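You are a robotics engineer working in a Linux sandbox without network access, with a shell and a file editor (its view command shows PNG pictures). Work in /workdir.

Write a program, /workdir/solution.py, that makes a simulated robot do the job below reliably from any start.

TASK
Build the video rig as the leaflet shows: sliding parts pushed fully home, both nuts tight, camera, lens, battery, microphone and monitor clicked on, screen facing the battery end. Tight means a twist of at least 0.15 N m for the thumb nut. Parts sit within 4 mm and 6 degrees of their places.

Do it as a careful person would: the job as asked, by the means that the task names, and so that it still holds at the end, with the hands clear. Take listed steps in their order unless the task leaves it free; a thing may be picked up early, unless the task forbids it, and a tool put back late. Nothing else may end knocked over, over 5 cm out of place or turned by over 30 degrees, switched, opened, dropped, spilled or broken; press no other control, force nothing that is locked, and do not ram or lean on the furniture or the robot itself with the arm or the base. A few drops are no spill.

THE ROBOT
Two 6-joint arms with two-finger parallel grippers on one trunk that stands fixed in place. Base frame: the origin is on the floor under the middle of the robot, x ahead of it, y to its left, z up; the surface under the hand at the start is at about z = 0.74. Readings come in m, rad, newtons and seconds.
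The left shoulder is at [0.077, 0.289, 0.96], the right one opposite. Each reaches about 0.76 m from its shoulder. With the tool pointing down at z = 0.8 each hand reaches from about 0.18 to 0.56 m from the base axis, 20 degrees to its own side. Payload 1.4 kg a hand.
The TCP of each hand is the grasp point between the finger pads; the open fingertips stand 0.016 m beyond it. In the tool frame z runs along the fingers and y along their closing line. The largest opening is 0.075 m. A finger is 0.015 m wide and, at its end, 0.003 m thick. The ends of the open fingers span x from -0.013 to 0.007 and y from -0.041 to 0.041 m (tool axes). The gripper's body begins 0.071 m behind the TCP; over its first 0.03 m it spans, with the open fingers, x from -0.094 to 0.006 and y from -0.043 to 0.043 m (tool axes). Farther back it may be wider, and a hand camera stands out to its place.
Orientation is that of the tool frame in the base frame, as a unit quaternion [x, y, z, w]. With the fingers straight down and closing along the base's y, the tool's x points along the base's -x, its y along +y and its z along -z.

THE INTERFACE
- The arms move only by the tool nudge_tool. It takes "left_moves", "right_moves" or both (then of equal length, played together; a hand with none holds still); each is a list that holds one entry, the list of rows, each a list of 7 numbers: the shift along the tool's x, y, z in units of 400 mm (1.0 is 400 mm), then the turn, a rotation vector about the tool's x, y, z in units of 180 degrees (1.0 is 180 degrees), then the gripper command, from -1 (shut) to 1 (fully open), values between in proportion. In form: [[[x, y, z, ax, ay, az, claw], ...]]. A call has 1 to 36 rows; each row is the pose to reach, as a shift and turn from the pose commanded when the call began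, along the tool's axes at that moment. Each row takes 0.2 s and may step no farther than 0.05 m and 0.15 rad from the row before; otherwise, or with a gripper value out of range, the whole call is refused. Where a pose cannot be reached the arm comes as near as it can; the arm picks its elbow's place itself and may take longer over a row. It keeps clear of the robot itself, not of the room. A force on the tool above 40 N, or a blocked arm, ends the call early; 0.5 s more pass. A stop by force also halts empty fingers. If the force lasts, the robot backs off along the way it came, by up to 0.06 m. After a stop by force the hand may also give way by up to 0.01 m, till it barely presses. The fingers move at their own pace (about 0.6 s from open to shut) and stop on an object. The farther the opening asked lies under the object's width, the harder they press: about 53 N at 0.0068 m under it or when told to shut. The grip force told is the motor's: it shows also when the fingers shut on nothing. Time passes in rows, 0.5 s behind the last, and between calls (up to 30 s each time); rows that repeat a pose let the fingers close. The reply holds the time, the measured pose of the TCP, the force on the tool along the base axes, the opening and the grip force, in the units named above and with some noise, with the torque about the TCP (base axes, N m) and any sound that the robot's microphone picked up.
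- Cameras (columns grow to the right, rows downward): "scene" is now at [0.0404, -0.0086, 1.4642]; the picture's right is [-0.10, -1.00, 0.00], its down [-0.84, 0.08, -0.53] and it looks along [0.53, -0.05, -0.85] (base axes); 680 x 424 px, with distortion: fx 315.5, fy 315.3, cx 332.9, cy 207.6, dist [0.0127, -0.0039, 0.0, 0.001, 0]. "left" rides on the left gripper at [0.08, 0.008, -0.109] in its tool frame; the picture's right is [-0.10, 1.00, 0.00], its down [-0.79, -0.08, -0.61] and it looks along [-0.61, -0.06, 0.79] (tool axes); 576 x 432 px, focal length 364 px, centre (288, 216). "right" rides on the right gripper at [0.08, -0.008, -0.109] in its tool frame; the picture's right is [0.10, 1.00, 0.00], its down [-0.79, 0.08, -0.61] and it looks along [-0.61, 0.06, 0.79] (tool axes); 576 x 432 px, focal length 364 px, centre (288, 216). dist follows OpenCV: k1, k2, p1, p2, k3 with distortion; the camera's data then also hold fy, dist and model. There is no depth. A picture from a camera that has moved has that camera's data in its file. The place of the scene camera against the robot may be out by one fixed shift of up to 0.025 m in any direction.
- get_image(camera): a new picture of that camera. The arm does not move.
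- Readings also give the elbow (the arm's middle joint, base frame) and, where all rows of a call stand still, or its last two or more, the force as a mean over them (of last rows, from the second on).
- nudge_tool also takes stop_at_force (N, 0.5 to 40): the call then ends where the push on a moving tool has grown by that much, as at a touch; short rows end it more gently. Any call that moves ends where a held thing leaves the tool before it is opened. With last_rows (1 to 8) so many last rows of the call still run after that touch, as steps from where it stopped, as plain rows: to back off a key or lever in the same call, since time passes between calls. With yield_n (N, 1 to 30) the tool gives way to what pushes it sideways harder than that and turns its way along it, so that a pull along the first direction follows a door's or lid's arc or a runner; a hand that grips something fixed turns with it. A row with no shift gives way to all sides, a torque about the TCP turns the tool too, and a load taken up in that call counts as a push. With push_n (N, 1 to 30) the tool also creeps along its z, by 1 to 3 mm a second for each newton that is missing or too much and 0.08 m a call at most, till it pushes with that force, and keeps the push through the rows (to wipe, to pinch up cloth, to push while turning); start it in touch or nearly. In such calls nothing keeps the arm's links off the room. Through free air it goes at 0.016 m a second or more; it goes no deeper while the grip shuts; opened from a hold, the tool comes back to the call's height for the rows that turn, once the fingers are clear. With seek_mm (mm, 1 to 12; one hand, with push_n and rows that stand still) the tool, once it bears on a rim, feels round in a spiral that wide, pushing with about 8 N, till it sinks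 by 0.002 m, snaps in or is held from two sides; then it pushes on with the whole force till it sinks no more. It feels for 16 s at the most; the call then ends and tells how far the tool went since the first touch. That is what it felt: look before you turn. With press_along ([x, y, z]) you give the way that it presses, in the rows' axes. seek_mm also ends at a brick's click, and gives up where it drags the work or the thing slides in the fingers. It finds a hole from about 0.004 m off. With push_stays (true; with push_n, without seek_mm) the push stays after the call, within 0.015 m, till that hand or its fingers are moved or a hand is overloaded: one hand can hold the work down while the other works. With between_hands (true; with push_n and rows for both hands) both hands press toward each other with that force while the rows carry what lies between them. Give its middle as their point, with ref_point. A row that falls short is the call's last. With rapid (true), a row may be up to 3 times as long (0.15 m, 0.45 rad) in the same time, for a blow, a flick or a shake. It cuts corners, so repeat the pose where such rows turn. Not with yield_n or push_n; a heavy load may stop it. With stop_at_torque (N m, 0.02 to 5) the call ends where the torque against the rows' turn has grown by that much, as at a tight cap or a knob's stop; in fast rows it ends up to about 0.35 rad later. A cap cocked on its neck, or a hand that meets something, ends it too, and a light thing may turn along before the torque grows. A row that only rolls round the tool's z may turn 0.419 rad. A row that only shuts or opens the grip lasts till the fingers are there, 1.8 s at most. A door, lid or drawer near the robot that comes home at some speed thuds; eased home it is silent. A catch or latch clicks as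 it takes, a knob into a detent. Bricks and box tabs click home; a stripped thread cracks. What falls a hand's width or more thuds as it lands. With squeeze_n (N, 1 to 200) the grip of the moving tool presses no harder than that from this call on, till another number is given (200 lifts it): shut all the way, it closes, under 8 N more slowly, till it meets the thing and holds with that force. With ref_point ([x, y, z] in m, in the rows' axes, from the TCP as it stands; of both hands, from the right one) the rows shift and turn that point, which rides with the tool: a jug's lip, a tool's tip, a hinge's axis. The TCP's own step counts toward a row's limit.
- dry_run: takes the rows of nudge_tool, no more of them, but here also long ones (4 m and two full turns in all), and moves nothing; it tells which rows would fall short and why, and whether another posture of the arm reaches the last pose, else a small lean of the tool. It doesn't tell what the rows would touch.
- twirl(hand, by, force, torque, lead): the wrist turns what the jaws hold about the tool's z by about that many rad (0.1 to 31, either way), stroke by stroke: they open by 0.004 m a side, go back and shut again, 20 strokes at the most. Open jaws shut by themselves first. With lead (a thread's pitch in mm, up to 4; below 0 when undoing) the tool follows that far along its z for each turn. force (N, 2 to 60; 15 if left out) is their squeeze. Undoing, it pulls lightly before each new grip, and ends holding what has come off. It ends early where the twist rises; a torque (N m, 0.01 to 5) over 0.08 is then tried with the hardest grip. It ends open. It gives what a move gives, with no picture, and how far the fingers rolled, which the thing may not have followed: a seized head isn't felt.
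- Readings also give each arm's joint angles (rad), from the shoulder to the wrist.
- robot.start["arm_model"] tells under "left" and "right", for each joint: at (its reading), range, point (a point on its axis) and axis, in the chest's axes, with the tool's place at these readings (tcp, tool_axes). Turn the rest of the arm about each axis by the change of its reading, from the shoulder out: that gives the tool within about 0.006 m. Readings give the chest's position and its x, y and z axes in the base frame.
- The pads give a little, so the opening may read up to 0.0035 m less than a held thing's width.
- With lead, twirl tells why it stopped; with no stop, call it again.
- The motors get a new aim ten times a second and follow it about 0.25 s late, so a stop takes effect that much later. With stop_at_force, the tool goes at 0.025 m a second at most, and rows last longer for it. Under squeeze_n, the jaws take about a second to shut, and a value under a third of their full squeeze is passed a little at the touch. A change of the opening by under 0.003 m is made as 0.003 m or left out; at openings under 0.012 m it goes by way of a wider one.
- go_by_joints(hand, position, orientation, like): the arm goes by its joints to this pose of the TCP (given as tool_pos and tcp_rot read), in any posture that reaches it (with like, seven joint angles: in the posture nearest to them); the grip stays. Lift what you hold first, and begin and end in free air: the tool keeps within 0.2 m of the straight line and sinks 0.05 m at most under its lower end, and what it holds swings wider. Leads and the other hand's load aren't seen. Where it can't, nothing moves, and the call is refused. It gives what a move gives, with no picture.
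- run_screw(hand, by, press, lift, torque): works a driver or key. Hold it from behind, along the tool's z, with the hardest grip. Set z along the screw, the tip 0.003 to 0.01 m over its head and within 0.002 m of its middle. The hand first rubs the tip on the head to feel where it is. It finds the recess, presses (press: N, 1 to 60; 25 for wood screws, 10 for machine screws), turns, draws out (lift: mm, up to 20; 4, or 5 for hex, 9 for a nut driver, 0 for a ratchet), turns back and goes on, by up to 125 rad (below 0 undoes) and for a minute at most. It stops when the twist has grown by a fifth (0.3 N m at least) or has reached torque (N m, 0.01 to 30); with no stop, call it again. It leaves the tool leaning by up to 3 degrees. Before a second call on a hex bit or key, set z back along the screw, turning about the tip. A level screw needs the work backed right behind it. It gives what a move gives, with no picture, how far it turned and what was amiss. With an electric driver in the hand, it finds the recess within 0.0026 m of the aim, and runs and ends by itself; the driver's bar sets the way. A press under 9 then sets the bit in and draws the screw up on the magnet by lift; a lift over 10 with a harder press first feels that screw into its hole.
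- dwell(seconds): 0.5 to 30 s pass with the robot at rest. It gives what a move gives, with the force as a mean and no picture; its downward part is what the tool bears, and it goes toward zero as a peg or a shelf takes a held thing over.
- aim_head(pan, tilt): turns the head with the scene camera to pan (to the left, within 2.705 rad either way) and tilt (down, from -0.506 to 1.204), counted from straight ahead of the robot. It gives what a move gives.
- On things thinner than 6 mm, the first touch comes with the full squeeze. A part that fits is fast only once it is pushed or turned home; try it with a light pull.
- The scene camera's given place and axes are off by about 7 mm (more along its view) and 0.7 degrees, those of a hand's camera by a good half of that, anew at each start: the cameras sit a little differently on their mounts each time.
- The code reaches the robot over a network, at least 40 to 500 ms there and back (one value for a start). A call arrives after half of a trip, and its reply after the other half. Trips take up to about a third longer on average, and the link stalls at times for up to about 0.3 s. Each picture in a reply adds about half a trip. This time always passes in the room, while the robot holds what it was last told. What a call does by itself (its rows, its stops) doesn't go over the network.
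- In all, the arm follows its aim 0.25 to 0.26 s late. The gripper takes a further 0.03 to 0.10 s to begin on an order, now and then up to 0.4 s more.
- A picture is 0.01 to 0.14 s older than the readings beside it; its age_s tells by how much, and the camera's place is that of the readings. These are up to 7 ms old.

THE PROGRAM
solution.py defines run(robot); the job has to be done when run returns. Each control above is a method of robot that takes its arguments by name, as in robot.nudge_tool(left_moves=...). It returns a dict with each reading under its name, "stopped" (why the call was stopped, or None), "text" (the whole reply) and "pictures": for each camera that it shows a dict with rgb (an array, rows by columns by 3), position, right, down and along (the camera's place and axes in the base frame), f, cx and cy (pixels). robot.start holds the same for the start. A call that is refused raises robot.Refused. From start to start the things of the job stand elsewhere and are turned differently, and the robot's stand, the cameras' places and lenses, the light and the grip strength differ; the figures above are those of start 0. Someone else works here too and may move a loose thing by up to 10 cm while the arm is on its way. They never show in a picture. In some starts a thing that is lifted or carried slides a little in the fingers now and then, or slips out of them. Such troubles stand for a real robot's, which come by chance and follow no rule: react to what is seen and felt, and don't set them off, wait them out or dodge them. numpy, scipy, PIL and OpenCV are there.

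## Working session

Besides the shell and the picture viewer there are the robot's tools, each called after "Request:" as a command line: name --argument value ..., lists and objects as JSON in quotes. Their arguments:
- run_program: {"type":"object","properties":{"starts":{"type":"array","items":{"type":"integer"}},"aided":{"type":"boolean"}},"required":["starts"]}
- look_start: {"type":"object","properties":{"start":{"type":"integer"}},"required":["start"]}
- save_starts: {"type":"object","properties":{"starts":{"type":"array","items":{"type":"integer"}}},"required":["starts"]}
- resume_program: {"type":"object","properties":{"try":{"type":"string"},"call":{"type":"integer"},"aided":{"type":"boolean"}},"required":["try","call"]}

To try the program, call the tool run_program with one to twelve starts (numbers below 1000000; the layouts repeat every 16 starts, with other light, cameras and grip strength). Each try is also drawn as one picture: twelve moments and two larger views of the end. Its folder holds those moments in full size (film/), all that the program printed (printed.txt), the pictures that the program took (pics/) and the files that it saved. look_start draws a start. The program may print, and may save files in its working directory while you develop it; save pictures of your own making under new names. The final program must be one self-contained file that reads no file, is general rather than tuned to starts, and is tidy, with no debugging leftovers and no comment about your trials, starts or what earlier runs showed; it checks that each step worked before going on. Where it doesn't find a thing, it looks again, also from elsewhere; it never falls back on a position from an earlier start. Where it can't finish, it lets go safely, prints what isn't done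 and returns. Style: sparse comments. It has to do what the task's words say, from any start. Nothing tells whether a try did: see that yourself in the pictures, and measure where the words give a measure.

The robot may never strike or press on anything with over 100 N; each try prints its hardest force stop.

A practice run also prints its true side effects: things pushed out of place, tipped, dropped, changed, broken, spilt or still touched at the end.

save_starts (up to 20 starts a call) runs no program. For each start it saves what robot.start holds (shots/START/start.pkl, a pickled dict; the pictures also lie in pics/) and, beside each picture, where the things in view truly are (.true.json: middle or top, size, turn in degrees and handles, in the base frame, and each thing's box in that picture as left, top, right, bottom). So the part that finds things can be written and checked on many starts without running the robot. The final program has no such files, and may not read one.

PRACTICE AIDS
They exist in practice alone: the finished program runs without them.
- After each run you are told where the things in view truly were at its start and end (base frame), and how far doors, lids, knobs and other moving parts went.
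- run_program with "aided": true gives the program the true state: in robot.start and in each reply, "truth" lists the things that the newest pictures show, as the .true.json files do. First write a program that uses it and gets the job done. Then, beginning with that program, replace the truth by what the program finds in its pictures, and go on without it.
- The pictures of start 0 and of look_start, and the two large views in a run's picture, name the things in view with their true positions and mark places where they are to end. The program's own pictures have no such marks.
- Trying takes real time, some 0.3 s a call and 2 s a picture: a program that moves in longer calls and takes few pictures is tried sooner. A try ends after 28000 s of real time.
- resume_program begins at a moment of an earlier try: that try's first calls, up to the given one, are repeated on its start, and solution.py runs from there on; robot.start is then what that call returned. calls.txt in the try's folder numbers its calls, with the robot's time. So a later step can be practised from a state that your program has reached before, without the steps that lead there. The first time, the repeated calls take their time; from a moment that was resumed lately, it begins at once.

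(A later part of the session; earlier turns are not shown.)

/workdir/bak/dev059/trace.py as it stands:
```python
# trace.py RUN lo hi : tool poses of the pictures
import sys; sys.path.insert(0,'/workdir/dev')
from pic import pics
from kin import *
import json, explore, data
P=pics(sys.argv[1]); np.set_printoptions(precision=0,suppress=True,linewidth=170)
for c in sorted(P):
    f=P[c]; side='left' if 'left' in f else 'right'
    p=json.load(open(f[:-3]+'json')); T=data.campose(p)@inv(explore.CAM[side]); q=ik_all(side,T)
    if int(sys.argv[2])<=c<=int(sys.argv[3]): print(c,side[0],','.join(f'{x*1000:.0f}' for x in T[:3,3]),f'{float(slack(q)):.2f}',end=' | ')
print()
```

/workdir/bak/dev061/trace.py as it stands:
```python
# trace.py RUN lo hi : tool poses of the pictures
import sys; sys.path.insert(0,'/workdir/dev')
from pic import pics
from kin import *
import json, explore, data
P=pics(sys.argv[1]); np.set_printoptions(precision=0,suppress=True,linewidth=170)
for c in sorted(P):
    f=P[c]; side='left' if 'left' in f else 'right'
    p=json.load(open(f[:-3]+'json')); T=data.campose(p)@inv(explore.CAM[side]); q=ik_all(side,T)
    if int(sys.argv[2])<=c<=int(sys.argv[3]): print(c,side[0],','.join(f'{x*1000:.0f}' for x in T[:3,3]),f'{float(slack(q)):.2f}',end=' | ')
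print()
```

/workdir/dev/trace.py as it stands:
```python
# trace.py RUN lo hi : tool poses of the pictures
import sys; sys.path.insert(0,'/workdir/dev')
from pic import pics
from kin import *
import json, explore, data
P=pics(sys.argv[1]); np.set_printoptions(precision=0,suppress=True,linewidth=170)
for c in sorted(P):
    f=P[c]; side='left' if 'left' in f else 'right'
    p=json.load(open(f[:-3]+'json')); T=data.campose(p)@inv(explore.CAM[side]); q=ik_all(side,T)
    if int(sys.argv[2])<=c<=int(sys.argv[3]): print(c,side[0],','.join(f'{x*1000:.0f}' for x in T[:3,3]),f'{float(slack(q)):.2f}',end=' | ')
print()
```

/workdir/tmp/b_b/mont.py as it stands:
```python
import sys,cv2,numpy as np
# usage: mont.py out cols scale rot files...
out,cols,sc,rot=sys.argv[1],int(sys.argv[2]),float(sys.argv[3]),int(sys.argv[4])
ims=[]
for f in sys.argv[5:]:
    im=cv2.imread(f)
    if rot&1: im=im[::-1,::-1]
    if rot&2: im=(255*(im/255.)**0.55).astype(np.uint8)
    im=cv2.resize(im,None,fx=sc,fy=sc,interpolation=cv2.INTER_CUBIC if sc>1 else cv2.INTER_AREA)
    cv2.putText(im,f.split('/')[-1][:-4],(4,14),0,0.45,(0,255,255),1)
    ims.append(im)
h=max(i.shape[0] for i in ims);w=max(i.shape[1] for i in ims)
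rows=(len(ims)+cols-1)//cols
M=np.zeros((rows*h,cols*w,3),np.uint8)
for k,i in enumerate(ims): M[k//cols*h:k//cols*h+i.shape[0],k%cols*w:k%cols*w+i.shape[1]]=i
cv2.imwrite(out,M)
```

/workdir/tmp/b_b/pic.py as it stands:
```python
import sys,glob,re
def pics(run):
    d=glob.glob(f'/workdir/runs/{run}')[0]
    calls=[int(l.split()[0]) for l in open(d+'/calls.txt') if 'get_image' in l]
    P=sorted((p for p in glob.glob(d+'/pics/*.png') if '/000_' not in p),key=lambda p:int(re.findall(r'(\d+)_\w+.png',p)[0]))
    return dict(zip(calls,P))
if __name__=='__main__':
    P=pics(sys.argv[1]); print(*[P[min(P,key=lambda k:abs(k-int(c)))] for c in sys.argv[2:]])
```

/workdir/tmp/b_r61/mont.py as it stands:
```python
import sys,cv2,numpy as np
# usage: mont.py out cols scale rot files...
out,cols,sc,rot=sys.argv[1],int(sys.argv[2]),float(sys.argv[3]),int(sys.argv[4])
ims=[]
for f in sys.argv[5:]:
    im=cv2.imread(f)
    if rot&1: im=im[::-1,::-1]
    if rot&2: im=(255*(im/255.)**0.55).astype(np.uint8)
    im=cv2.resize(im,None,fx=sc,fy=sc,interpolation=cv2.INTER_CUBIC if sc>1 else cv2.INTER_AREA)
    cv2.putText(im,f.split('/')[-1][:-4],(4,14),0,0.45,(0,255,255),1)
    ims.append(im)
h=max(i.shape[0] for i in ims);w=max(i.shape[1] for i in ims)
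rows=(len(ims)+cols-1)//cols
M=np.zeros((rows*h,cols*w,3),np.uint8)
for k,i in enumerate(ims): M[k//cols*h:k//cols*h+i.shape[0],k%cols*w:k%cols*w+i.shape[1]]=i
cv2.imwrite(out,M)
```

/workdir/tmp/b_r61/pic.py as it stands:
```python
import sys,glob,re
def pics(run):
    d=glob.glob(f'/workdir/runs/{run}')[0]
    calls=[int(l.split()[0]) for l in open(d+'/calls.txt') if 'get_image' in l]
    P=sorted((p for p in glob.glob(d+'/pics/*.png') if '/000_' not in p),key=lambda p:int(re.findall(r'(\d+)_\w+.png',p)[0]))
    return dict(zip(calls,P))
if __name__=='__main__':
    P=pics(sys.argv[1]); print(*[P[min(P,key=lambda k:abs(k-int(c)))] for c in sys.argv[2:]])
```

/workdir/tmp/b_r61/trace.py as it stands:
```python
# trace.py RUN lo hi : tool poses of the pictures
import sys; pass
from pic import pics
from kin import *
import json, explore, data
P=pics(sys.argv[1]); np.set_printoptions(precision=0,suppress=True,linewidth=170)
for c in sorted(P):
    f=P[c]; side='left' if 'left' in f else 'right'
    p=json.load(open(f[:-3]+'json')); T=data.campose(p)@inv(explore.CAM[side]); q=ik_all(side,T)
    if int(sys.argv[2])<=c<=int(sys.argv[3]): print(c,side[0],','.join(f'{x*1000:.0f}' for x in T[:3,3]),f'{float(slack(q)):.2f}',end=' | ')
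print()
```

Request:
run_program --starts '[142,143,144,145,146,147,148,149,150,151,152,153]'

```text
start 142: the program ran to its end; ended at 2893 s after 1160 calls; force stops 0; side effects: wj mic is still touched; picture: runs/061_start142/film.png
truly, at the start (base frame, m): rig base middle [0.387, 0.085, 0.769], turned -89.0 degrees; support rod middle [0.213, 0.307, 0.759], turned 173.0 degrees; support rod middle [0.263, 0.301, 0.759], turned 173.0 degrees; focus unit middle [0.464, 0.247, 0.774], turned 106.0 degrees; matte box middle [0.533, 0.127, 0.794], turned -159.0 degrees; filter frame middle [0.418, 0.384, 0.795], turned -77.0 degrees; top plate middle [0.536, -0.036, 0.749], turned -82.0 degrees; box camera middle [0.308, -0.418, 0.769], turned 48.0 degrees; camera lens middle [0.194, 0.047, 0.77], turned -179.0 degrees; rig battery middle [0.285, -0.065, 0.756], turned -161.0 degrees; thumb nut middle [0.245, -0.186, 0.748], turned -15.0 degrees; camera microphone middle [0.416, -0.194, 0.755], turned 39.0 degrees; camera monitor middle [0.283, -0.265, 0.752], turned 2.0 degrees; lens rest middle [0.196, 0.051, 0.746], turned -89.0 degrees; rod rest middle [0.238, 0.304, 0.749], turned -97.0 degrees; filter rest middle [0.418, 0.384, 0.755], turned -77.0 degrees
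truly, at the end (base frame, m): rig base middle [0.341, 0.006, 0.769], turned -109.0 degrees; support rod middle [0.35, 0.122, 0.771], turned -112.0 degrees; support rod middle [0.407, 0.102, 0.771], turned -112.0 degrees; focus unit middle [0.358, 0.097, 0.792], turned -109.0 degrees; matte box middle [0.399, 0.169, 0.811], turned -109.0 degrees; filter frame middle [0.394, 0.159, 0.837], turned -109.0 degrees; top plate middle [0.351, 0.036, 0.866], turned -109.0 degrees; box camera middle [0.352, 0.036, 0.831], turned -109.0 degrees; camera lens middle [0.378, 0.11, 0.827], turned 161.0 degrees; rig battery middle [0.327, -0.035, 0.817], turned 70.0 degrees; thumb nut middle [0.36, 0.06, 0.874], turned -5.0 degrees; camera microphone middle [0.216, -0.496, 1.001], turned 131.0 degrees; camera monitor middle [0.283, -0.265, 0.752], turned 2.0 degrees; rod rest middle [0.237, 0.304, 0.749], turned -96.0 degrees; filter rest middle [0.418, 0.384, 0.755], turned -77.0 degrees
Trying again: the lens is not where it was.
Trying again: the right arm stopped in row 13 (right hand): the held thing left the tool; the commanded pose is now the measured one.
The camera has fallen.
The camera has slid in the fingers.
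The lens has slid in the fingers.
The battery has slid in the fingers.
The mic has slid in the fingers.
The mic has slid in the fingers.
Trying again: the right arm stopped in row 4 (right hand): the arm was blocked; the commanded pose is now the measured one.
The mic has fallen.
Trying again: there is no way to take the mic.
Stopped: the mic is nowhere to be seen.
Not done: mic, monitor

start 143: the program ran to its end; ended at 2806 s after 1061 calls; force stops 0; side effects: none; picture: runs/061_start143/film.png
truly, at the start (base frame, m): rig base middle [0.445, 0.122, 0.769], turned 162.0 degrees; support rod middle [0.241, 0.459, 0.759], turned -173.0 degrees; support rod middle [0.291, 0.464, 0.759], turned -173.0 degrees; focus unit middle [0.414, 0.335, 0.774], turned -40.0 degrees; matte box middle [0.555, 0.33, 0.794], turned -171.0 degrees; filter frame middle [0.417, 0.459, 0.795], turned -125.0 degrees; top plate middle [0.412, -0.238, 0.749], turned 179.0 degrees; box camera middle [0.217, -0.305, 0.769], turned 95.0 degrees; camera lens middle [0.274, 0.11, 0.77], turned -150.0 degrees; rig battery middle [0.255, -0.135, 0.756], turned -57.0 degrees; camera microphone middle [0.366, -0.381, 0.755], turned -106.0 degrees; camera monitor middle [0.537, -0.096, 0.752], turned -93.0 degrees; rod rest middle [0.266, 0.461, 0.749], turned -83.0 degrees; filter rest middle [0.417, 0.459, 0.755], turned -125.0 degrees; lens rest middle [0.274, 0.114, 0.746], turned -60.0 degrees
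truly, at the end (base frame, m): rig base middle [0.362, -0.005, 0.769], turned -121.0 degrees; support rod middle [0.445, 0.076, 0.771], turned -121.0 degrees; support rod middle [0.394, 0.107, 0.771], turned -122.0 degrees; focus unit middle [0.396, 0.081, 0.792], turned -121.0 degrees; matte box middle [0.451, 0.143, 0.811], turned -121.0 degrees; filter frame middle [0.444, 0.133, 0.837], turned -121.0 degrees; top plate middle [0.379, 0.022, 0.866], turned -121.0 degrees; box camera middle [0.378, 0.023, 0.831], turned -121.0 degrees; camera lens middle [0.419, 0.09, 0.827], turned 149.0 degrees; rig battery middle [0.34, -0.041, 0.817], turned 59.0 degrees; camera microphone middle [0.419, 0.089, 0.891], turned -121.0 degrees; camera monitor middle [0.344, -0.036, 0.9], turned -121.0 degrees; filter rest middle [0.416, 0.458, 0.755], turned -126.0 degrees
The rig is built.

start 144: the program ran to its end; ended at 3172 s after 1412 calls; force stops 0; side effects: none; picture: runs/061_start144/film.png
truly, at the start (base frame, m): rig base middle [0.541, 0.092, 0.769], turned -150.0 degrees; support rod middle [0.411, 0.327, 0.759], turned 162.0 degrees; support rod middle [0.459, 0.312, 0.759], turned 162.0 degrees; focus unit middle [0.622, 0.274, 0.774], turned -104.0 degrees; matte box middle [0.588, 0.398, 0.794], turned -81.0 degrees; filter frame middle [0.669, 0.473, 0.795], turned -90.0 degrees; top plate middle [0.655, -0.251, 0.749], turned 36.0 degrees; box camera middle [0.356, -0.018, 0.769], turned 102.0 degrees; camera lens middle [0.366, 0.14, 0.77], turned -179.0 degrees; rig battery middle [0.457, -0.438, 0.756], turned 93.0 degrees; thumb nut middle [0.365, -0.353, 0.748], turned -66.0 degrees; thumb nut middle [0.66, -0.045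, 0.748], turned -89.0 degrees; camera microphone middle [0.463, -0.151, 0.755], turned -177.0 degrees; camera monitor middle [0.626, -0.456, 0.752], turned 35.0 degrees; rod rest middle [0.435, 0.319, 0.749], turned -108.0 degrees; lens rest middle [0.367, 0.144, 0.746], turned -88.0 degrees
truly, at the end (base frame, m): rig base middle [0.411, -0.096, 0.769], turned -79.0 degrees; support rod middle [0.419, 0.021, 0.771], turned -79.0 degrees; support rod middle [0.36, 0.009, 0.771], turned -77.0 degrees; focus unit middle [0.38, -0.009, 0.792], turned -79.0 degrees; matte box middle [0.378, 0.074, 0.811], turned -79.0 degrees; filter frame middle [0.38, 0.063, 0.837], turned -79.0 degrees; top plate middle [0.405, -0.065, 0.866], turned -80.0 degrees; box camera middle [0.405, -0.064, 0.831], turned -79.0 degrees; camera lens middle [0.391, 0.013, 0.827], turned -169.0 degrees; camera microphone middle [0.391, 0.012, 0.891], turned -80.0 degrees; rod rest middle [0.436, 0.318, 0.749], turned -107.0 degrees
Trying again: the hand does not get to the camera.
Trying again: the rod is not where it was.
Trying again: the rod is not where it was.
The rig is built.

start 145: the program ran to its end; ended at 3213 s after 1352 calls; force stops 0; side effects: none; picture: runs/061_start145/film.png
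truly, at the start (base frame, m): rig base middle [0.358, -0.113, 0.769], turned 98.0 degrees; support rod middle [0.189, 0.262, 0.759], turned -179.0 degrees; support rod middle [0.239, 0.262, 0.759], turned -179.0 degrees; focus unit middle [0.394, 0.102, 0.774], turned -24.0 degrees; matte box middle [0.499, 0.137, 0.794], turned -26.0 degrees; filter frame middle [0.399, 0.359, 0.795], turned -96.0 degrees; top plate middle [0.514, -0.177, 0.749], turned -121.0 degrees; box camera middle [0.349, -0.407, 0.769], turned 2.0 degrees; camera lens middle [0.231, 0.055, 0.77], turned 168.0 degrees; rig battery middle [0.479, -0.363, 0.756], turned 160.0 degrees; thumb nut middle [0.418, 0.273, 0.748], turned 108.0 degrees; thumb nut middle [0.192, -0.419, 0.748], turned 37.0 degrees; camera microphone middle [0.608, -0.469, 0.755], turned -30.0 degrees; camera monitor middle [0.291, -0.282, 0.752], turned 163.0 degrees; filter rest middle [0.399, 0.359, 0.755], turned -96.0 degrees; rod rest middle [0.214, 0.262, 0.749], turned -89.0 degrees
truly, at the end (base frame, m): rig base middle [0.365, -0.123, 0.769], turned -91.0 degrees; support rod middle [0.336, -0.01, 0.771], turned -85.0 degrees; support rod middle [0.396, -0.011, 0.771], turned -84.0 degrees; focus unit middle [0.351, -0.032, 0.792], turned -91.0 degrees; matte box middle [0.367, 0.05, 0.811], turned -91.0 degrees; filter frame middle [0.366, 0.038, 0.837], turned -91.0 degrees; top plate middle [0.365, -0.091, 0.866], turned -91.0 degrees; box camera middle [0.365, -0.09, 0.831], turned -91.0 degrees; camera lens middle [0.366, -0.012, 0.827], turned 179.0 degrees; rig battery middle [0.364, -0.165, 0.817], turned -91.0 degrees; thumb nut middle [0.365, -0.065, 0.874], turned -91.0 degrees; thumb nut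 middle [0.365, -0.115, 0.874], turned -76.0 degrees; camera microphone middle [0.366, -0.014, 0.891], turned -92.0 degrees; camera monitor middle [0.364, -0.159, 0.9], turned -91.0 degrees; filter rest middle [0.399, 0.359, 0.755], turned -96.0 degrees; rod rest middle [0.217, 0.262, 0.749], turned -89.0 degrees
Trying again: the focus is not where it was.
Trying again: the right arm stopped in row 4 (right hand): the held thing left the tool; the commanded pose is now the measured one.
The camera has fallen.
The battery has slid in the fingers.
Trying again: the right arm stopped in row 7 (right hand): the held thing left the tool; the commanded pose is now the measured one.
The battery has fallen.
The battery has slid in the fingers.
Trying again: the battery is not where it was.
The mic has slid in the fingers.
The rig is built.

start 146: the program ran to its end; ended at 3490 s after 1514 calls; force stops 0; side effects: none; picture: runs/061_start146/film.png
truly, at the start (base frame, m): rig base middle [0.49, 0.093, 0.769], turned -130.0 degrees; support rod middle [0.275, 0.323, 0.759], turned -155.0 degrees; support rod middle [0.32, 0.344, 0.759], turned -155.0 degrees; focus unit middle [0.449, 0.269, 0.774], turned -91.0 degrees; matte box middle [0.595, 0.301, 0.794], turned 150.0 degrees; filter frame middle [0.44, 0.43, 0.795], turned -118.0 degrees; top plate middle [0.676, -0.383, 0.749], turned 118.0 degrees; box camera middle [0.402, -0.247, 0.769], turned -26.0 degrees; camera lens middle [0.29, -0.008, 0.77], turned -172.0 degrees; rig battery middle [0.271, -0.273, 0.756], turned -86.0 degrees; thumb nut middle [0.259, -0.341, 0.748], turned -29.0 degrees; thumb nut middle [0.529, -0.071, 0.748], turned 35.0 degrees; camera microphone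 middle [0.319, -0.437, 0.755], turned 170.0 degrees; camera monitor middle [0.377, -0.124, 0.752], turned 9.0 degrees; rod rest middle [0.298, 0.334, 0.749], turned -65.0 degrees; filter rest middle [0.44, 0.43, 0.755], turned -118.0 degrees
truly, at the end (base frame, m): rig base middle [0.326, -0.141, 0.769], turned -92.0 degrees; support rod middle [0.3, -0.027, 0.771], turned -90.0 degrees; support rod middle [0.36, -0.029, 0.771], turned -91.0 degrees; focus unit middle [0.315, -0.049, 0.792], turned -92.0 degrees; matte box middle [0.332, 0.032, 0.811], turned -93.0 degrees; filter frame middle [0.331, 0.021, 0.837], turned -93.0 degrees; top plate middle [0.327, -0.109, 0.866], turned -93.0 degrees; box camera middle [0.327, -0.108, 0.831], turned -92.0 degrees; camera lens middle [0.331, -0.03, 0.827], turned -2.0 degrees; rig battery middle [0.324, -0.183, 0.817], turned 88.0 degrees; thumb nut middle [0.328, -0.083, 0.874], turned 115.0 degrees; thumb nut middle [0.326, -0.133, 0.874], turned 103.0 degrees; camera microphone middle [0.331, -0.031, 0.891], turned -93.0 degrees; camera monitor middle [0.323, -0.176, 0.9], turned -94.0 degrees; rod rest middle [0.298, 0.334, 0.749], turned -65.0 degrees; filter rest middle [0.44, 0.43, 0.755], turned -118.0 degrees
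Trying again: the nut does not go on.
Trying again: the nut does not go on.
Trying again: the mic does not go on.
Trying again: the left arm stopped in row 8 (left hand): the held thing left the tool; the commanded pose is now the measured one.
Trying again: the rod does not show.
The rig is built.

start 147: the program ran to its end; ended at 2625 s after 1191 calls; force stops 0; side effects: none; picture: runs/061_start147/film.png
truly, at the start (base frame, m): rig base middle [0.435, 0.081, 0.769], turned 74.0 degrees; support rod middle [0.335, 0.45, 0.759], turned 150.0 degrees; support rod middle [0.378, 0.426, 0.759], turned 150.0 degrees; focus unit middle [0.583, 0.056, 0.774], turned 172.0 degrees; matte box middle [0.569, 0.339, 0.794], turned -78.0 degrees; filter frame middle [0.505, 0.494, 0.795], turned -60.0 degrees; top plate middle [0.4, -0.187, 0.749], turned -93.0 degrees; box camera middle [0.283, -0.02, 0.769], turned 174.0 degrees; camera lens middle [0.267, 0.161, 0.77], turned -168.0 degrees; rig battery middle [0.272, -0.252, 0.756], turned -134.0 degrees; thumb nut middle [0.607, 0.229, 0.748], turned 142.0 degrees; thumb nut middle [0.458, 0.254, 0.748], turned 97.0 degrees; camera microphone middle [0.658, -0.128, 0.755], turned -3.0 degrees; camera monitor middle [0.521, -0.258, 0.752], turned 139.0 degrees; rod rest middle [0.356, 0.438, 0.749], turned -120.0 degrees; filter rest middle [0.505, 0.494, 0.755], turned -60.0 degrees
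truly, at the end (base frame, m): rig base middle [0.376, 0.018, 0.769], turned -69.0 degrees; support rod middle [0.364, 0.134, 0.771], turned -71.0 degrees; support rod middle [0.308, 0.113, 0.771], turned -72.0 degrees; focus unit middle [0.33, 0.099, 0.792], turned -69.0 degrees; matte box middle [0.315, 0.18, 0.811], turned -69.0 degrees; filter frame middle [0.319, 0.17, 0.837], turned -69.0 degrees; top plate middle [0.364, 0.048, 0.866], turned -69.0 degrees; box camera middle [0.364, 0.049, 0.831], turned -69.0 degrees; camera lens middle [0.336, 0.122, 0.827], turned 21.0 degrees; camera microphone middle [0.336, 0.12, 0.891], turned -69.0 degrees; camera monitor middle [0.388, -0.015, 0.9], turned -69.0 degrees; rod rest middle [0.356, 0.438, 0.749], turned -120.0 degrees; filter rest middle [0.505, 0.494, 0.755], turned -61.0 degrees; lens rest middle [0.268, 0.165, 0.746], turned -78.0 degrees
Trying again: the battery is not where it was.
The filter has slid in the fingers.
The rig is built.

start 148: the program ran to its end; ended at 2585 s after 1052 calls; force stops 0; side effects: none; picture: runs/061_start148/film.png
truly, at the start (base frame, m): rig base middle [0.379, 0.08, 0.769], turned -85.0 degrees; support rod middle [0.238, 0.434, 0.759], turned 155.0 degrees; support rod middle [0.284, 0.413, 0.759], turned 155.0 degrees; focus unit middle [0.463, 0.334, 0.774], turned 43.0 degrees; matte box middle [0.241, 0.656, 0.794], turned -69.0 degrees; filter frame middle [0.507, 0.586, 0.795], turned -81.0 degrees; top plate middle [0.557, -0.323, 0.749], turned 98.0 degrees; box camera middle [0.292, -0.359, 0.769], turned -19.0 degrees; camera lens middle [0.236, 0.152, 0.77], turned 151.0 degrees; rig battery middle [0.409, -0.087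, 0.756], turned 19.0 degrees; thumb nut middle [0.271, -0.077, 0.748], turned 29.0 degrees; thumb nut middle [0.23, 0.034, 0.748], turned -156.0 degrees; camera microphone middle [0.284, -0.245, 0.755], turned 0.0 degrees; camera monitor middle [0.644, -0.128, 0.752], turned -172.0 degrees; lens rest middle [0.24, 0.155, 0.746], turned -119.0 degrees; rod rest middle [0.261, 0.424, 0.749], turned -115.0 degrees
truly, at the end (base frame, m): rig base middle [0.382, 0.002, 0.769], turned -87.0 degrees; support rod middle [0.347, 0.113, 0.771], turned -89.0 degrees; support rod middle [0.407, 0.116, 0.771], turned -88.0 degrees; focus unit middle [0.364, 0.092, 0.792], turned -87.0 degrees; matte box middle [0.374, 0.174, 0.811], turned -87.0 degrees; filter frame middle [0.375, 0.163, 0.837], turned -87.0 degrees; top plate middle [0.381, 0.034, 0.866], turned -87.0 degrees; box camera middle [0.381, 0.034, 0.831], turned -88.0 degrees; camera lens middle [0.378, 0.112, 0.827], turned -178.0 degrees; rig battery middle [0.384, -0.041, 0.817], turned 92.0 degrees; thumb nut middle [0.38, 0.059, 0.874], turned 30.0 degrees; thumb nut middle [0.382, 0.009, 0.874], turned -99.0 degrees; camera microphone middle [0.377, 0.112, 0.891], turned -87.0 degrees; camera monitor middle [0.384, -0.033, 0.9], turned -88.0 degrees; rod rest middle [0.262, 0.424, 0.749], turned -115.0 degrees; filter rest middle [0.507, 0.586, 0.755], turned -81.0 degrees
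The rig is built.

start 149: the program ran to its end; ended at 2442 s after 1066 calls; force stops 0; side effects: none; picture: runs/061_start149/film.png
truly, at the start (base frame, m): rig base middle [0.452, -0.047, 0.769], turned -98.0 degrees; support rod middle [0.33, 0.286, 0.759], turned -175.0 degrees; support rod middle [0.38, 0.29, 0.759], turned -175.0 degrees; focus unit middle [0.614, -0.04, 0.774], turned -49.0 degrees; matte box middle [0.517, 0.169, 0.794], turned 141.0 degrees; filter frame middle [0.427, 0.459, 0.795], turned -101.0 degrees; top plate middle [0.478, -0.315, 0.749], turned 59.0 degrees; box camera middle [0.332, -0.302, 0.769], turned 97.0 degrees; camera lens middle [0.354, 0.11, 0.77], turned 175.0 degrees; rig battery middle [0.398, -0.456, 0.756], turned 158.0 degrees; thumb nut middle [0.608, 0.058, 0.748], turned 12.0 degrees; thumb nut middle [0.321, -0.442, 0.748], turned 114.0 degrees; camera microphone middle [0.638, -0.281, 0.755], turned -120.0 degrees; camera monitor middle [0.553, -0.49, 0.752], turned 40.0 degrees; rod rest middle [0.355, 0.288, 0.749], turned -85.0 degrees; filter rest middle [0.427, 0.459, 0.755], turned -101.0 degrees
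truly, at the end (base frame, m): rig base middle [0.403, -0.141, 0.769], turned -52.0 degrees; support rod middle [0.357, -0.034, 0.771], turned -49.0 degrees; support rod middle [0.31, -0.071, 0.771], turned -51.0 degrees; focus unit middle [0.336, -0.078, 0.792], turned -52.0 degrees; matte box middle [0.297, -0.005, 0.811], turned -53.0 degrees; filter frame middle [0.304, -0.014, 0.837], turned -53.0 degrees; top plate middle [0.383, -0.115, 0.866], turned -53.0 degrees; box camera middle [0.383, -0.116, 0.831], turned -52.0 degrees; camera lens middle [0.335, -0.054, 0.827], turned 38.0 degrees; rig battery middle [0.429, -0.175, 0.817], turned 128.0 degrees; thumb nut middle [0.398, -0.135, 0.874], turned -38.0 degrees; thumb nut middle [0.368, -0.096, 0.874], turned 72.0 degrees; camera microphone middle [0.337, -0.054, 0.891], turned -53.0 degrees; camera monitor middle [0.425, -0.169, 0.9], turned -53.0 degrees; filter rest middle [0.427, 0.458, 0.755], turned -101.0 degrees; rod rest middle [0.354, 0.288, 0.749], turned -84.0 degrees
The camera has slid in the fingers.
The camera has slid in the fingers.
The rig is built.

start 150: the program ran to its end; ended at 3388 s after 1236 calls; force stops 0; side effects: none; picture: runs/061_start150/film.png
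truly, at the start (base frame, m): rig base middle [0.377, 0.14, 0.769], turned 98.0 degrees; support rod middle [0.223, 0.465, 0.759], turned 160.0 degrees; support rod middle [0.27, 0.448, 0.759], turned 160.0 degrees; focus unit middle [0.523, 0.233, 0.774], turned 2.0 degrees; matte box middle [0.475, 0.621, 0.794], turned 55.0 degrees; filter frame middle [0.41, 0.38, 0.795], turned -115.0 degrees; top plate middle [0.339, -0.379, 0.749], turned 67.0 degrees; box camera middle [0.404, -0.166, 0.769], turned 154.0 degrees; camera lens middle [0.219, 0.195, 0.77], turned 160.0 degrees; rig battery middle [0.422, -0.024, 0.756], turned -48.0 degrees; thumb nut middle [0.197, -0.075, 0.748], turned -171.0 degrees; thumb nut middle [0.255, -0.031, 0.748], turned 100.0 degrees; camera microphone middle [0.534, -0.282, 0.755], turned 99.0 degrees; camera monitor middle [0.233, -0.281, 0.752], turned 25.0 degrees; rod rest middle [0.247, 0.457, 0.749], turned -110.0 degrees; filter rest middle [0.41, 0.38, 0.755], turned -115.0 degrees
truly, at the end (base frame, m): rig base middle [0.333, -0.002, 0.769], turned -104.0 degrees; support rod middle [0.39, 0.099, 0.771], turned -106.0 degrees; support rod middle [0.332, 0.114, 0.771], turned -106.0 degrees; focus unit middle [0.341, 0.09, 0.792], turned -105.0 degrees; matte box middle [0.376, 0.165, 0.811], turned -104.0 degrees; filter frame middle [0.372, 0.152, 0.837], turned -104.0 degrees; top plate middle [0.34, 0.028, 0.866], turned -105.0 degrees; box camera middle [0.341, 0.029, 0.831], turned -105.0 degrees; camera lens middle [0.36, 0.105, 0.827], turned -15.0 degrees; rig battery middle [0.322, -0.043, 0.817], turned 75.0 degrees; thumb nut middle [0.334, 0.005, 0.874], turned -71.0 degrees; thumb nut middle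 [0.347, 0.054, 0.874], turned 154.0 degrees; camera microphone middle [0.36, 0.103, 0.891], turned -105.0 degrees; camera monitor middle [0.323, -0.037, 0.9], turned -105.0 degrees; rod rest middle [0.247, 0.457, 0.749], turned -110.0 degrees; filter rest middle [0.41, 0.38, 0.755], turned -115.0 degrees
Trying again: the nut is not where it was.
The filter has slid in the fingers.
The rig is built.

start 151: the program ran to its end; ended at 2399 s after 1080 calls; force stops 0; side effects: wj rig nut0 is still touched; picture: runs/061_start151/film.png
truly, at the start (base frame, m): rig base middle [0.388, -0.017, 0.769], turned 18.0 degrees; support rod middle [0.328, 0.334, 0.759], turned -172.0 degrees; support rod middle [0.377, 0.341, 0.759], turned -172.0 degrees; focus unit middle [0.662, 0.322, 0.774], turned -146.0 degrees; matte box middle [0.526, 0.291, 0.794], turned -15.0 degrees; filter frame middle [0.516, 0.465, 0.795], turned -60.0 degrees; top plate middle [0.545, -0.201, 0.749], turned -19.0 degrees; box camera middle [0.38, -0.215, 0.769], turned 171.0 degrees; camera lens middle [0.409, 0.153, 0.77], turned -160.0 degrees; rig battery middle [0.438, -0.337, 0.756], turned -171.0 degrees; thumb nut middle [0.611, -0.091, 0.748], turned 102.0 degrees; thumb nut middle [0.527, 0.147, 0.748], turned -92.0 degrees; camera microphone middle [0.623, 0.027, 0.755], turned 108.0 degrees; camera monitor middle [0.541, -0.417, 0.752], turned -116.0 degrees; rod rest middle [0.353, 0.338, 0.749], turned -82.0 degrees; filter rest middle [0.516, 0.465, 0.755], turned -60.0 degrees
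truly, at the end (base frame, m): rig base middle [0.386, 0.006, 0.769], turned -61.0 degrees; support rod middle [0.305, 0.091, 0.771], turned -56.0 degrees; support rod middle [0.357, 0.12, 0.771], turned -56.0 degrees; focus unit middle [0.329, 0.079, 0.792], turned -61.0 degrees; matte box middle [0.302, 0.158, 0.811], turned -61.0 degrees; filter frame middle [0.307, 0.148, 0.837], turned -61.0 degrees; top plate middle [0.371, 0.034, 0.866], turned -61.0 degrees; box camera middle [0.371, 0.035, 0.831], turned -61.0 degrees; thumb nut middle [0.358, 0.056, 0.874], turned -127.0 degrees; camera microphone middle [0.623, 0.027, 0.755], turned 108.0 degrees; camera monitor middle [0.541, -0.417, 0.752], turned -116.0 degrees; rod rest middle [0.351, 0.337, 0.749], turned -83.0 degrees; filter rest middle [0.516, 0.465, 0.755], turned -60.0 degrees
Trying again: the nut is not where it was.
Trying again: there is no way to take the nut.
Stopped: the nut is nowhere to be seen.
Not done: nut, mic, monitor

start 152: the program ran to its end; ended at 2619 s after 1176 calls; force stops 0; side effects: none; picture: runs/061_start152/film.png
truly, at the start (base frame, m): rig base middle [0.452, 0.09, 0.769], turned 0.0 degrees; support rod middle [0.252, 0.33, 0.759], turned -173.0 degrees; support rod middle [0.302, 0.336, 0.759], turned -173.0 degrees; focus unit middle [0.421, -0.07, 0.774], turned 110.0 degrees; matte box middle [0.384, 0.302, 0.794], turned -156.0 degrees; filter frame middle [0.52, 0.449, 0.795], turned -88.0 degrees; top plate middle [0.413, -0.281, 0.749], turned -108.0 degrees; box camera middle [0.567, -0.247, 0.769], turned 165.0 degrees; camera lens middle [0.316, 0.04, 0.77], turned -167.0 degrees; rig battery middle [0.299, -0.186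, 0.756], turned -150.0 degrees; thumb nut middle [0.338, 0.169, 0.748], turned 118.0 degrees; thumb nut middle [0.257, 0.155, 0.748], turned 108.0 degrees; camera microphone middle [0.557, -0.093, 0.755], turned -68.0 degrees; camera monitor middle [0.349, -0.489, 0.752], turned -109.0 degrees; lens rest middle [0.317, 0.044, 0.746], turned -76.0 degrees; rod rest middle [0.277, 0.333, 0.749], turned -83.0 degrees
truly, at the end (base frame, m): rig base middle [0.446, -0.054, 0.769], turned -43.0 degrees; support rod middle [0.385, 0.045, 0.771], turned -47.0 degrees; support rod middle [0.344, 0.001, 0.771], turned -48.0 degrees; focus unit middle [0.37, -0.003, 0.792], turned -43.0 degrees; matte box middle [0.321, 0.064, 0.811], turned -44.0 degrees; filter frame middle [0.33, 0.057, 0.837], turned -44.0 degrees; top plate middle [0.422, -0.032, 0.866], turned -44.0 degrees; box camera middle [0.422, -0.032, 0.831], turned -44.0 degrees; camera lens middle [0.366, 0.022, 0.827], turned -134.0 degrees; rig battery middle [0.477, -0.084, 0.817], turned 136.0 degrees; thumb nut middle [0.44, -0.049, 0.874], turned -43.0 degrees; thumb nut middle [0.404, -0.015, 0.874], turned 156.0 degrees; camera microphone middle [0.366, 0.021, 0.891], turned -44.0 degrees; camera monitor middle [0.471, -0.08, 0.9], turned -44.0 degrees; rod rest middle [0.277, 0.333, 0.749], turned -83.0 degrees; filter rest middle [0.52, 0.449, 0.755], turned -88.0 degrees
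Trying again: the focus is not where it was.
The rig is built.

start 153: the program ran to its end; ended at 3007 s after 1094 calls; force stops 0; side effects: none; picture: runs/061_start153/film.png
truly, at the start (base frame, m): rig base middle [0.409, -0.037, 0.769], turned -111.0 degrees; support rod middle [0.309, 0.387, 0.759], turned -160.0 degrees; support rod middle [0.356, 0.404, 0.759], turned -160.0 degrees; focus unit middle [0.492, 0.134, 0.774], turned 129.0 degrees; matte box middle [0.699, 0.367, 0.794], turned -152.0 degrees; filter frame middle [0.453, 0.334, 0.795], turned -80.0 degrees; top plate middle [0.501, -0.251, 0.749], turned 178.0 degrees; box camera middle [0.274, -0.262, 0.769], turned 60.0 degrees; camera lens middle [0.365, 0.131, 0.77], turned 173.0 degrees; rig battery middle [0.516, -0.419, 0.756], turned -120.0 degrees; thumb nut middle [0.358, 0.239, 0.748], turned 160.0 degrees; thumb nut middle [0.586, -0.191, 0.748], turned 83.0 degrees; camera microphone middle [0.578, -0.041, 0.755], turned -100.0 degrees; camera monitor middle [0.408, -0.374, 0.752], turned 21.0 degrees; rod rest middle [0.332, 0.395, 0.749], turned -70.0 degrees; filter rest middle [0.453, 0.334, 0.755], turned -80.0 degrees
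truly, at the end (base frame, m): rig base middle [0.364, -0.12, 0.769], turned -63.0 degrees; support rod middle [0.339, -0.006, 0.771], turned -69.0 degrees; support rod middle [0.285, -0.034, 0.771], turned -68.0 degrees; focus unit middle [0.309, -0.046, 0.792], turned -63.0 degrees; matte box middle [0.284, 0.033, 0.811], turned -63.0 degrees; filter frame middle [0.289, 0.023, 0.837], turned 117.0 degrees; top plate middle [0.349, -0.091, 0.866], turned -63.0 degrees; box camera middle [0.349, -0.091, 0.831], turned -63.0 degrees; camera lens middle [0.313, -0.022, 0.827], turned -153.0 degrees; rig battery middle [0.383, -0.158, 0.817], turned 117.0 degrees; thumb nut middle [0.36, -0.114, 0.874], turned 60.0 degrees; thumb nut middle [0.337, -0.069, 0.874], turned -78.0 degrees; camera microphone middle [0.313, -0.023, 0.891], turned -63.0 degrees; camera monitor middle [0.38, -0.152, 0.9], turned -63.0 degrees; rod rest middle [0.332, 0.395, 0.749], turned -70.0 degrees; filter rest middle [0.451, 0.334, 0.755], turned -80.0 degrees
The rod has slid in the fingers.
Trying again: the grip on the matte failed.
The filter has slid in the fingers.
Trying again: the filter has slid in the fingers.
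The filter has slid in the fingers.
The rig is built.
```

```bash
cd /workdir/dev && export OMP_NUM_THREADS=1 OPENBLAS_NUM_THREADS=1; python trace.py 061_start151 780 900 2>&1 | tail -1;  python trace.py 061_start142 940 1030 2>&1 | tail -1; python - <<'E'
import cv2,numpy as np
cv2.imwrite('/workdir/tmp/m.png',np.vstack([cv2.imread(f'/workdir/runs/061_start{s}/film.png')[600:] for s in (151,142)]))
E
```

```text
836 l 361,64,924 0.28 | 841 r 594,-85,796 0.31 | 846 r 606,-88,791 0.24 | 848 r 464,-230,793 0.74 | 855 r 453,-247,789 0.76 | 858 r 465,-230,798 0.32 | 863 r 461,-230,793 0.32 | 865 r 383,16,919 0.26 | 871 r 377,8,907 0.34 | 890 r 377,12,923 0.16 | 892 r 461,-71,893 0.10 | 895 l 316,-13,919 0.37 | 899 r 322,-62,921 0.17 | 
940 r 446,-401,827 0.47 | 945 r 448,-399,799 0.46 | 948 r 372,36,930 0.68 | 953 r 360,72,918 0.71 | 987 r 390,7,953 0.28 | 989 r 277,96,958 0.26 | 991 r 242,-17,1012 0.36 | 994 l 183,146,1002 0.15 | 997 l 449,-9,1057 0.17 | 999 l 364,379,1038 0.30 | 1001 l 551,323,1060 0.19 | 1003 l 356,564,997 0.18 | 1005 l 219,690,1002 0.31 | 1008 l 513,442,1049 0.12 | 1010 l 448,317,969 0.19 | 1013 r 178,-144,1005 0.14 | 1016 r 443,12,1059 0.15 | 1018 r 360,-376,1037 0.29 | 1020 r 544,-317,1057 0.19 | 1022 r 356,-563,996 0.17 | 1024 r 216,-688,998 0.32 | 1027 r 508,-438,1045 0.12 | 1029 r 447,-312,968 0.19 | 
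```

View /workdir/tmp/m.png

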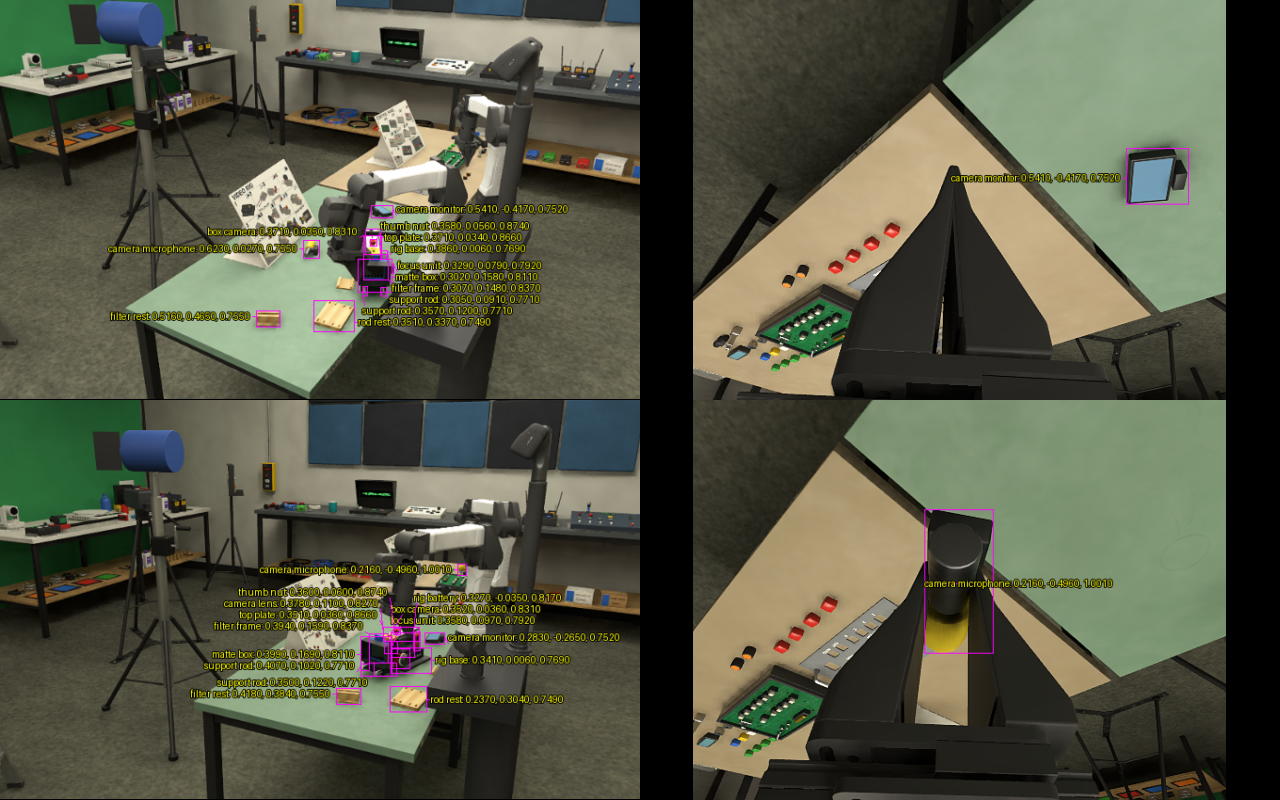

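```bash
cd /workdir/dev && python mont.py /workdir/tmp/m.png 3 0.75 0 $(python pic.py 061_start151 865 871 890 892 895) $(python pic.py 061_start142 945 948 953 987); sed -n 871,891p /workdir/runs/061_start151/calls.txt | awk '{printf "%s %s; ", $1,$2}'; echo; sed -n 754,774p /workdir/runs/059_start136/calls.txt | awk '{printf "%s %s; ", $1,$2}'; echo; sed -n 953,988p /workdir/runs/061_start142/calls.txt | awk '{printf "%s %s; ", $1,$2}'; echo; sed -n 95,206p arm.py
```

```text
871 1871.8; 872 1874.3; 873 1876.5; 874 1877.7; 875 1880.2; 876 1882.4; 877 1884.6; 878 1886.7; 879 1889.1; 880 1893.3; 881 1895.4; 882 1898.0; 883 1899.7; 884 1901.5; 885 1903.3; 886 1904.4; 887 1905.4; 888 1906.9; 889 1910.7; 890 1910.7; 891 1915.8; 
754 1603.0; 755 1605.6; 756 1607.9; 757 1609.1; 758 1611.7; 759 1614.0; 760 1616.2; 761 1618.5; 762 1620.9; 763 1625.1; 764 1627.3; 765 1630.0; 766 1631.8; 767 1633.6; 768 1635.4; 769 1636.7; 770 1637.7; 771 1639.1; 772 1645.0; 773 1645.1; 774 1651.8; 
953 2364.2; 954 2366.9; 955 2369.2; 956 2370.5; 957 2373.2; 958 2375.5; 959 2377.8; 960 2380.1; 961 2382.6; 962 2386.9; 963 2389.2; 964 2393.3; 965 2394.6; 966 2397.1; 967 2399.4; 968 2401.7; 969 2404.0; 970 2406.5; 971 2413.4; 972 2415.7; 973 2417.2; 974 2418.7; 975 2420.2; 976 2421.7; 977 2423.3; 978 2424.8; 979 2426.3; 980 2427.8; 981 2429.8; 982 2432.5; 983 2433.8; 984 2435.3; 985 2436.3; 986 2439.0; 987 2439.2; 988 2444.2; 

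    @property
    def twist(self):
        """The torque about the tool's z, by how far the last joint lags."""
        return -SIDE[self.side] * STIFFNESS[5] * (ik_all(self.side, self.aim) - self.read)[5]

    def balls(self, q, opening=None):
        opening = opening or (self.width if self.held else max(self.width, self.opening))
        return np.vstack([placed(self.at(q), hand_shape(self.side, round(1000 * opening))),
                          placed(shift(*self.errors[9:]), link_balls(self.side, q))])

    def solve(self, M):
        """True joint angles for tool poses, and how much slack they leave."""
        q = ik_all(self.side, shift(*-self.errors[9:]) @ np.asarray(M))
        return q, np.minimum(slack(q - self.error_at(q)), slack(q) + 0.05)

    def eased(self, M):
        """The tool pose, tilted outward as far as it takes to reach it."""
        across = unit(np.cross(M[:3, 3] - root(self.side), Z))
        poses = [pose(rexp(across * tilt) @ M[:3, :3], M[:3, 3]) for tilt in np.arange(0, 0.45, 0.04)]
        return poses[np.argmax(np.minimum(self.solve(poses)[1], 0.02))]

    def send(self, poses, **options):
        rows = []
        for M in poses:
            twist = twist_between(self.aim, M)
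            rows.append([*(twist[:3] / 0.4).tolist(), *(twist[3:] / PI).tolist(), float(2 * self.opening / FULL - 1)])
        self.note(self.robot.nudge_tool(**{self.side + '_moves': [rows]}, **options))
        start, self.aim, text = self.aim, poses[-1], self.reply['text']
        [dbg('TEXT', l.split('arm can:')[-1].replace('(1 is at the shoulder)', '')[:110], len(rows)) for l in self.reply['text'].split('\n') if l and not l.startswith(('left_', 'right_', 'chest', 'head', 'clock', 'stop', 'hardest')) and 'joints allow' not in l]
        if self.reply['stopped']:
            self.lose_step()
            raise Trouble(f'the {self.side} arm {self.reply["stopped"]}')
        met = re.search(r'row (\d+): the arm would meet ([^;]*); short by ([\d.]+) m', text)
        short = re.search(r'as far as the arm can:([^(]*)', text)
        if met:
            # The call has ended within that row.
            before, M = [start, *poses][int(met[1]) - 1:][:2]
            self.aim = between(M, before, min(float(met[3]) / (gap(before, M)[0] + 1e-9), 1))
            self.last = ik_all(self.side, self.aim)
            self.last, self.in_step = self.last + self.error_at(self.last) - self.bias, False
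            if gap(self.aim, poses[-1])[0] > 0.015:
                raise Trouble(f'the {self.side} arm would meet {met[2]}')
        elif short and str(len(rows)) in re.findall(r'\d+', short[1]):
            self.lose_step()
            if gap(self.aim, poses[-1])[0] > 0.015:
                raise Trouble(f'the {self.side} arm fell short')
        elif short:
            self.in_step = False

    def lose_step(self):
        self.aim, self.goal, self.last, self.in_step = fk(self.side, self.read), self.tool, self.q, False

    def get_in_step(self):
        """Makes the robot's commanded pose known again. Needs free air."""
        if not self.in_step:
            aim = self.command(self.q)
            with contextlib.suppress(self.robot.Refused):
                self.note(self.robot.go_by_joints(hand=self.side, position=aim[:3, 3].tolist(),
                                                  orientation=Rot.from_matrix(aim[:3, :3]).as_quat().tolist()))
                self.aim, self.in_step = aim, True
                if self.reply['stopped']:
                    self.lose_step()

    def yield_to(self, q, force, point):
        """Joint offsets with which the soft arm exerts this force, and maybe torque, at this point of the tool."""
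        return jacobian(self.side, q, apply(fk(self.side, q), point))[:len(force)].T @ force / STIFFNESS

    def command(self, q):
        """The pose to ask of the robot for these joint angles, with the load's weight made up for."""
        aim = q - self.error_at(q) + self.bias
        if self.load:
            weight, centre = self.load
            aim = aim + self.yield_to(q, weight * Z, centre)
        return fk(self.side, np.clip(aim, Q_LOW + 0.004, Q_MAX - 0.004))

    def play(self, qs, **options):
        """Commands these joint angles, a row each."""
        poses, self.last = [self.aim], qs[-1]
        for q in qs:
            poses += line(poses[-1], self.command(q), 0.048, 0.145)
        poses = poses[1:]
        while poses:
            n = next((i for i, M in enumerate(poses) if i == 36 or gap(self.aim, M)[1] > 2.7), len(poses))
            self.send(poses[:n], **options)
            poses = poses[n:] and line(self.aim, poses[n], 0.049, 0.148) + poses[n + 1:]

    def shaken(self, q):
        """Rows that shake the joints' friction out around q."""
        return [q + SHAKE * (-0.72) ** i for i in range(7)] + [q]

    def follow(self, poses, shake=False, **options):
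        q, room = self.solve([self.goal, *poses])
        if room[1:].min() < -0.02:
            raise Trouble(f'the {self.side} arm cannot reach')
        q[0] = np.where(np.isnan(q[0]), q[1], q[0])
        self.goal = poses[-1]
        ahead = q[1:] + FRICTION * np.tanh(np.diff(q, axis=0) / 0.002)
        self.play([*ahead, *(self.shaken(q[-1]) if shake else [])], **options)

    def slide(self, M, step=0.015, shake=False):
        self.follow(line(self.goal, M, step, 4 * step + 0.02), shake)

    def correct(self, within, point=np.zeros(3), tries=3):
        """Corrects the aim until the point of the tool reads within so much of its goal."""
        q = self.solve(self.goal)[0]
        for _ in range(tries):
            if np.linalg.norm(apply(self.tool, point) - apply(self.goal, point)) < within:
                break
            self.bias = np.clip(self.bias + 0.6 * (q - self.q), -0.04, 0.04)
            self.play(self.shaken(q))
```

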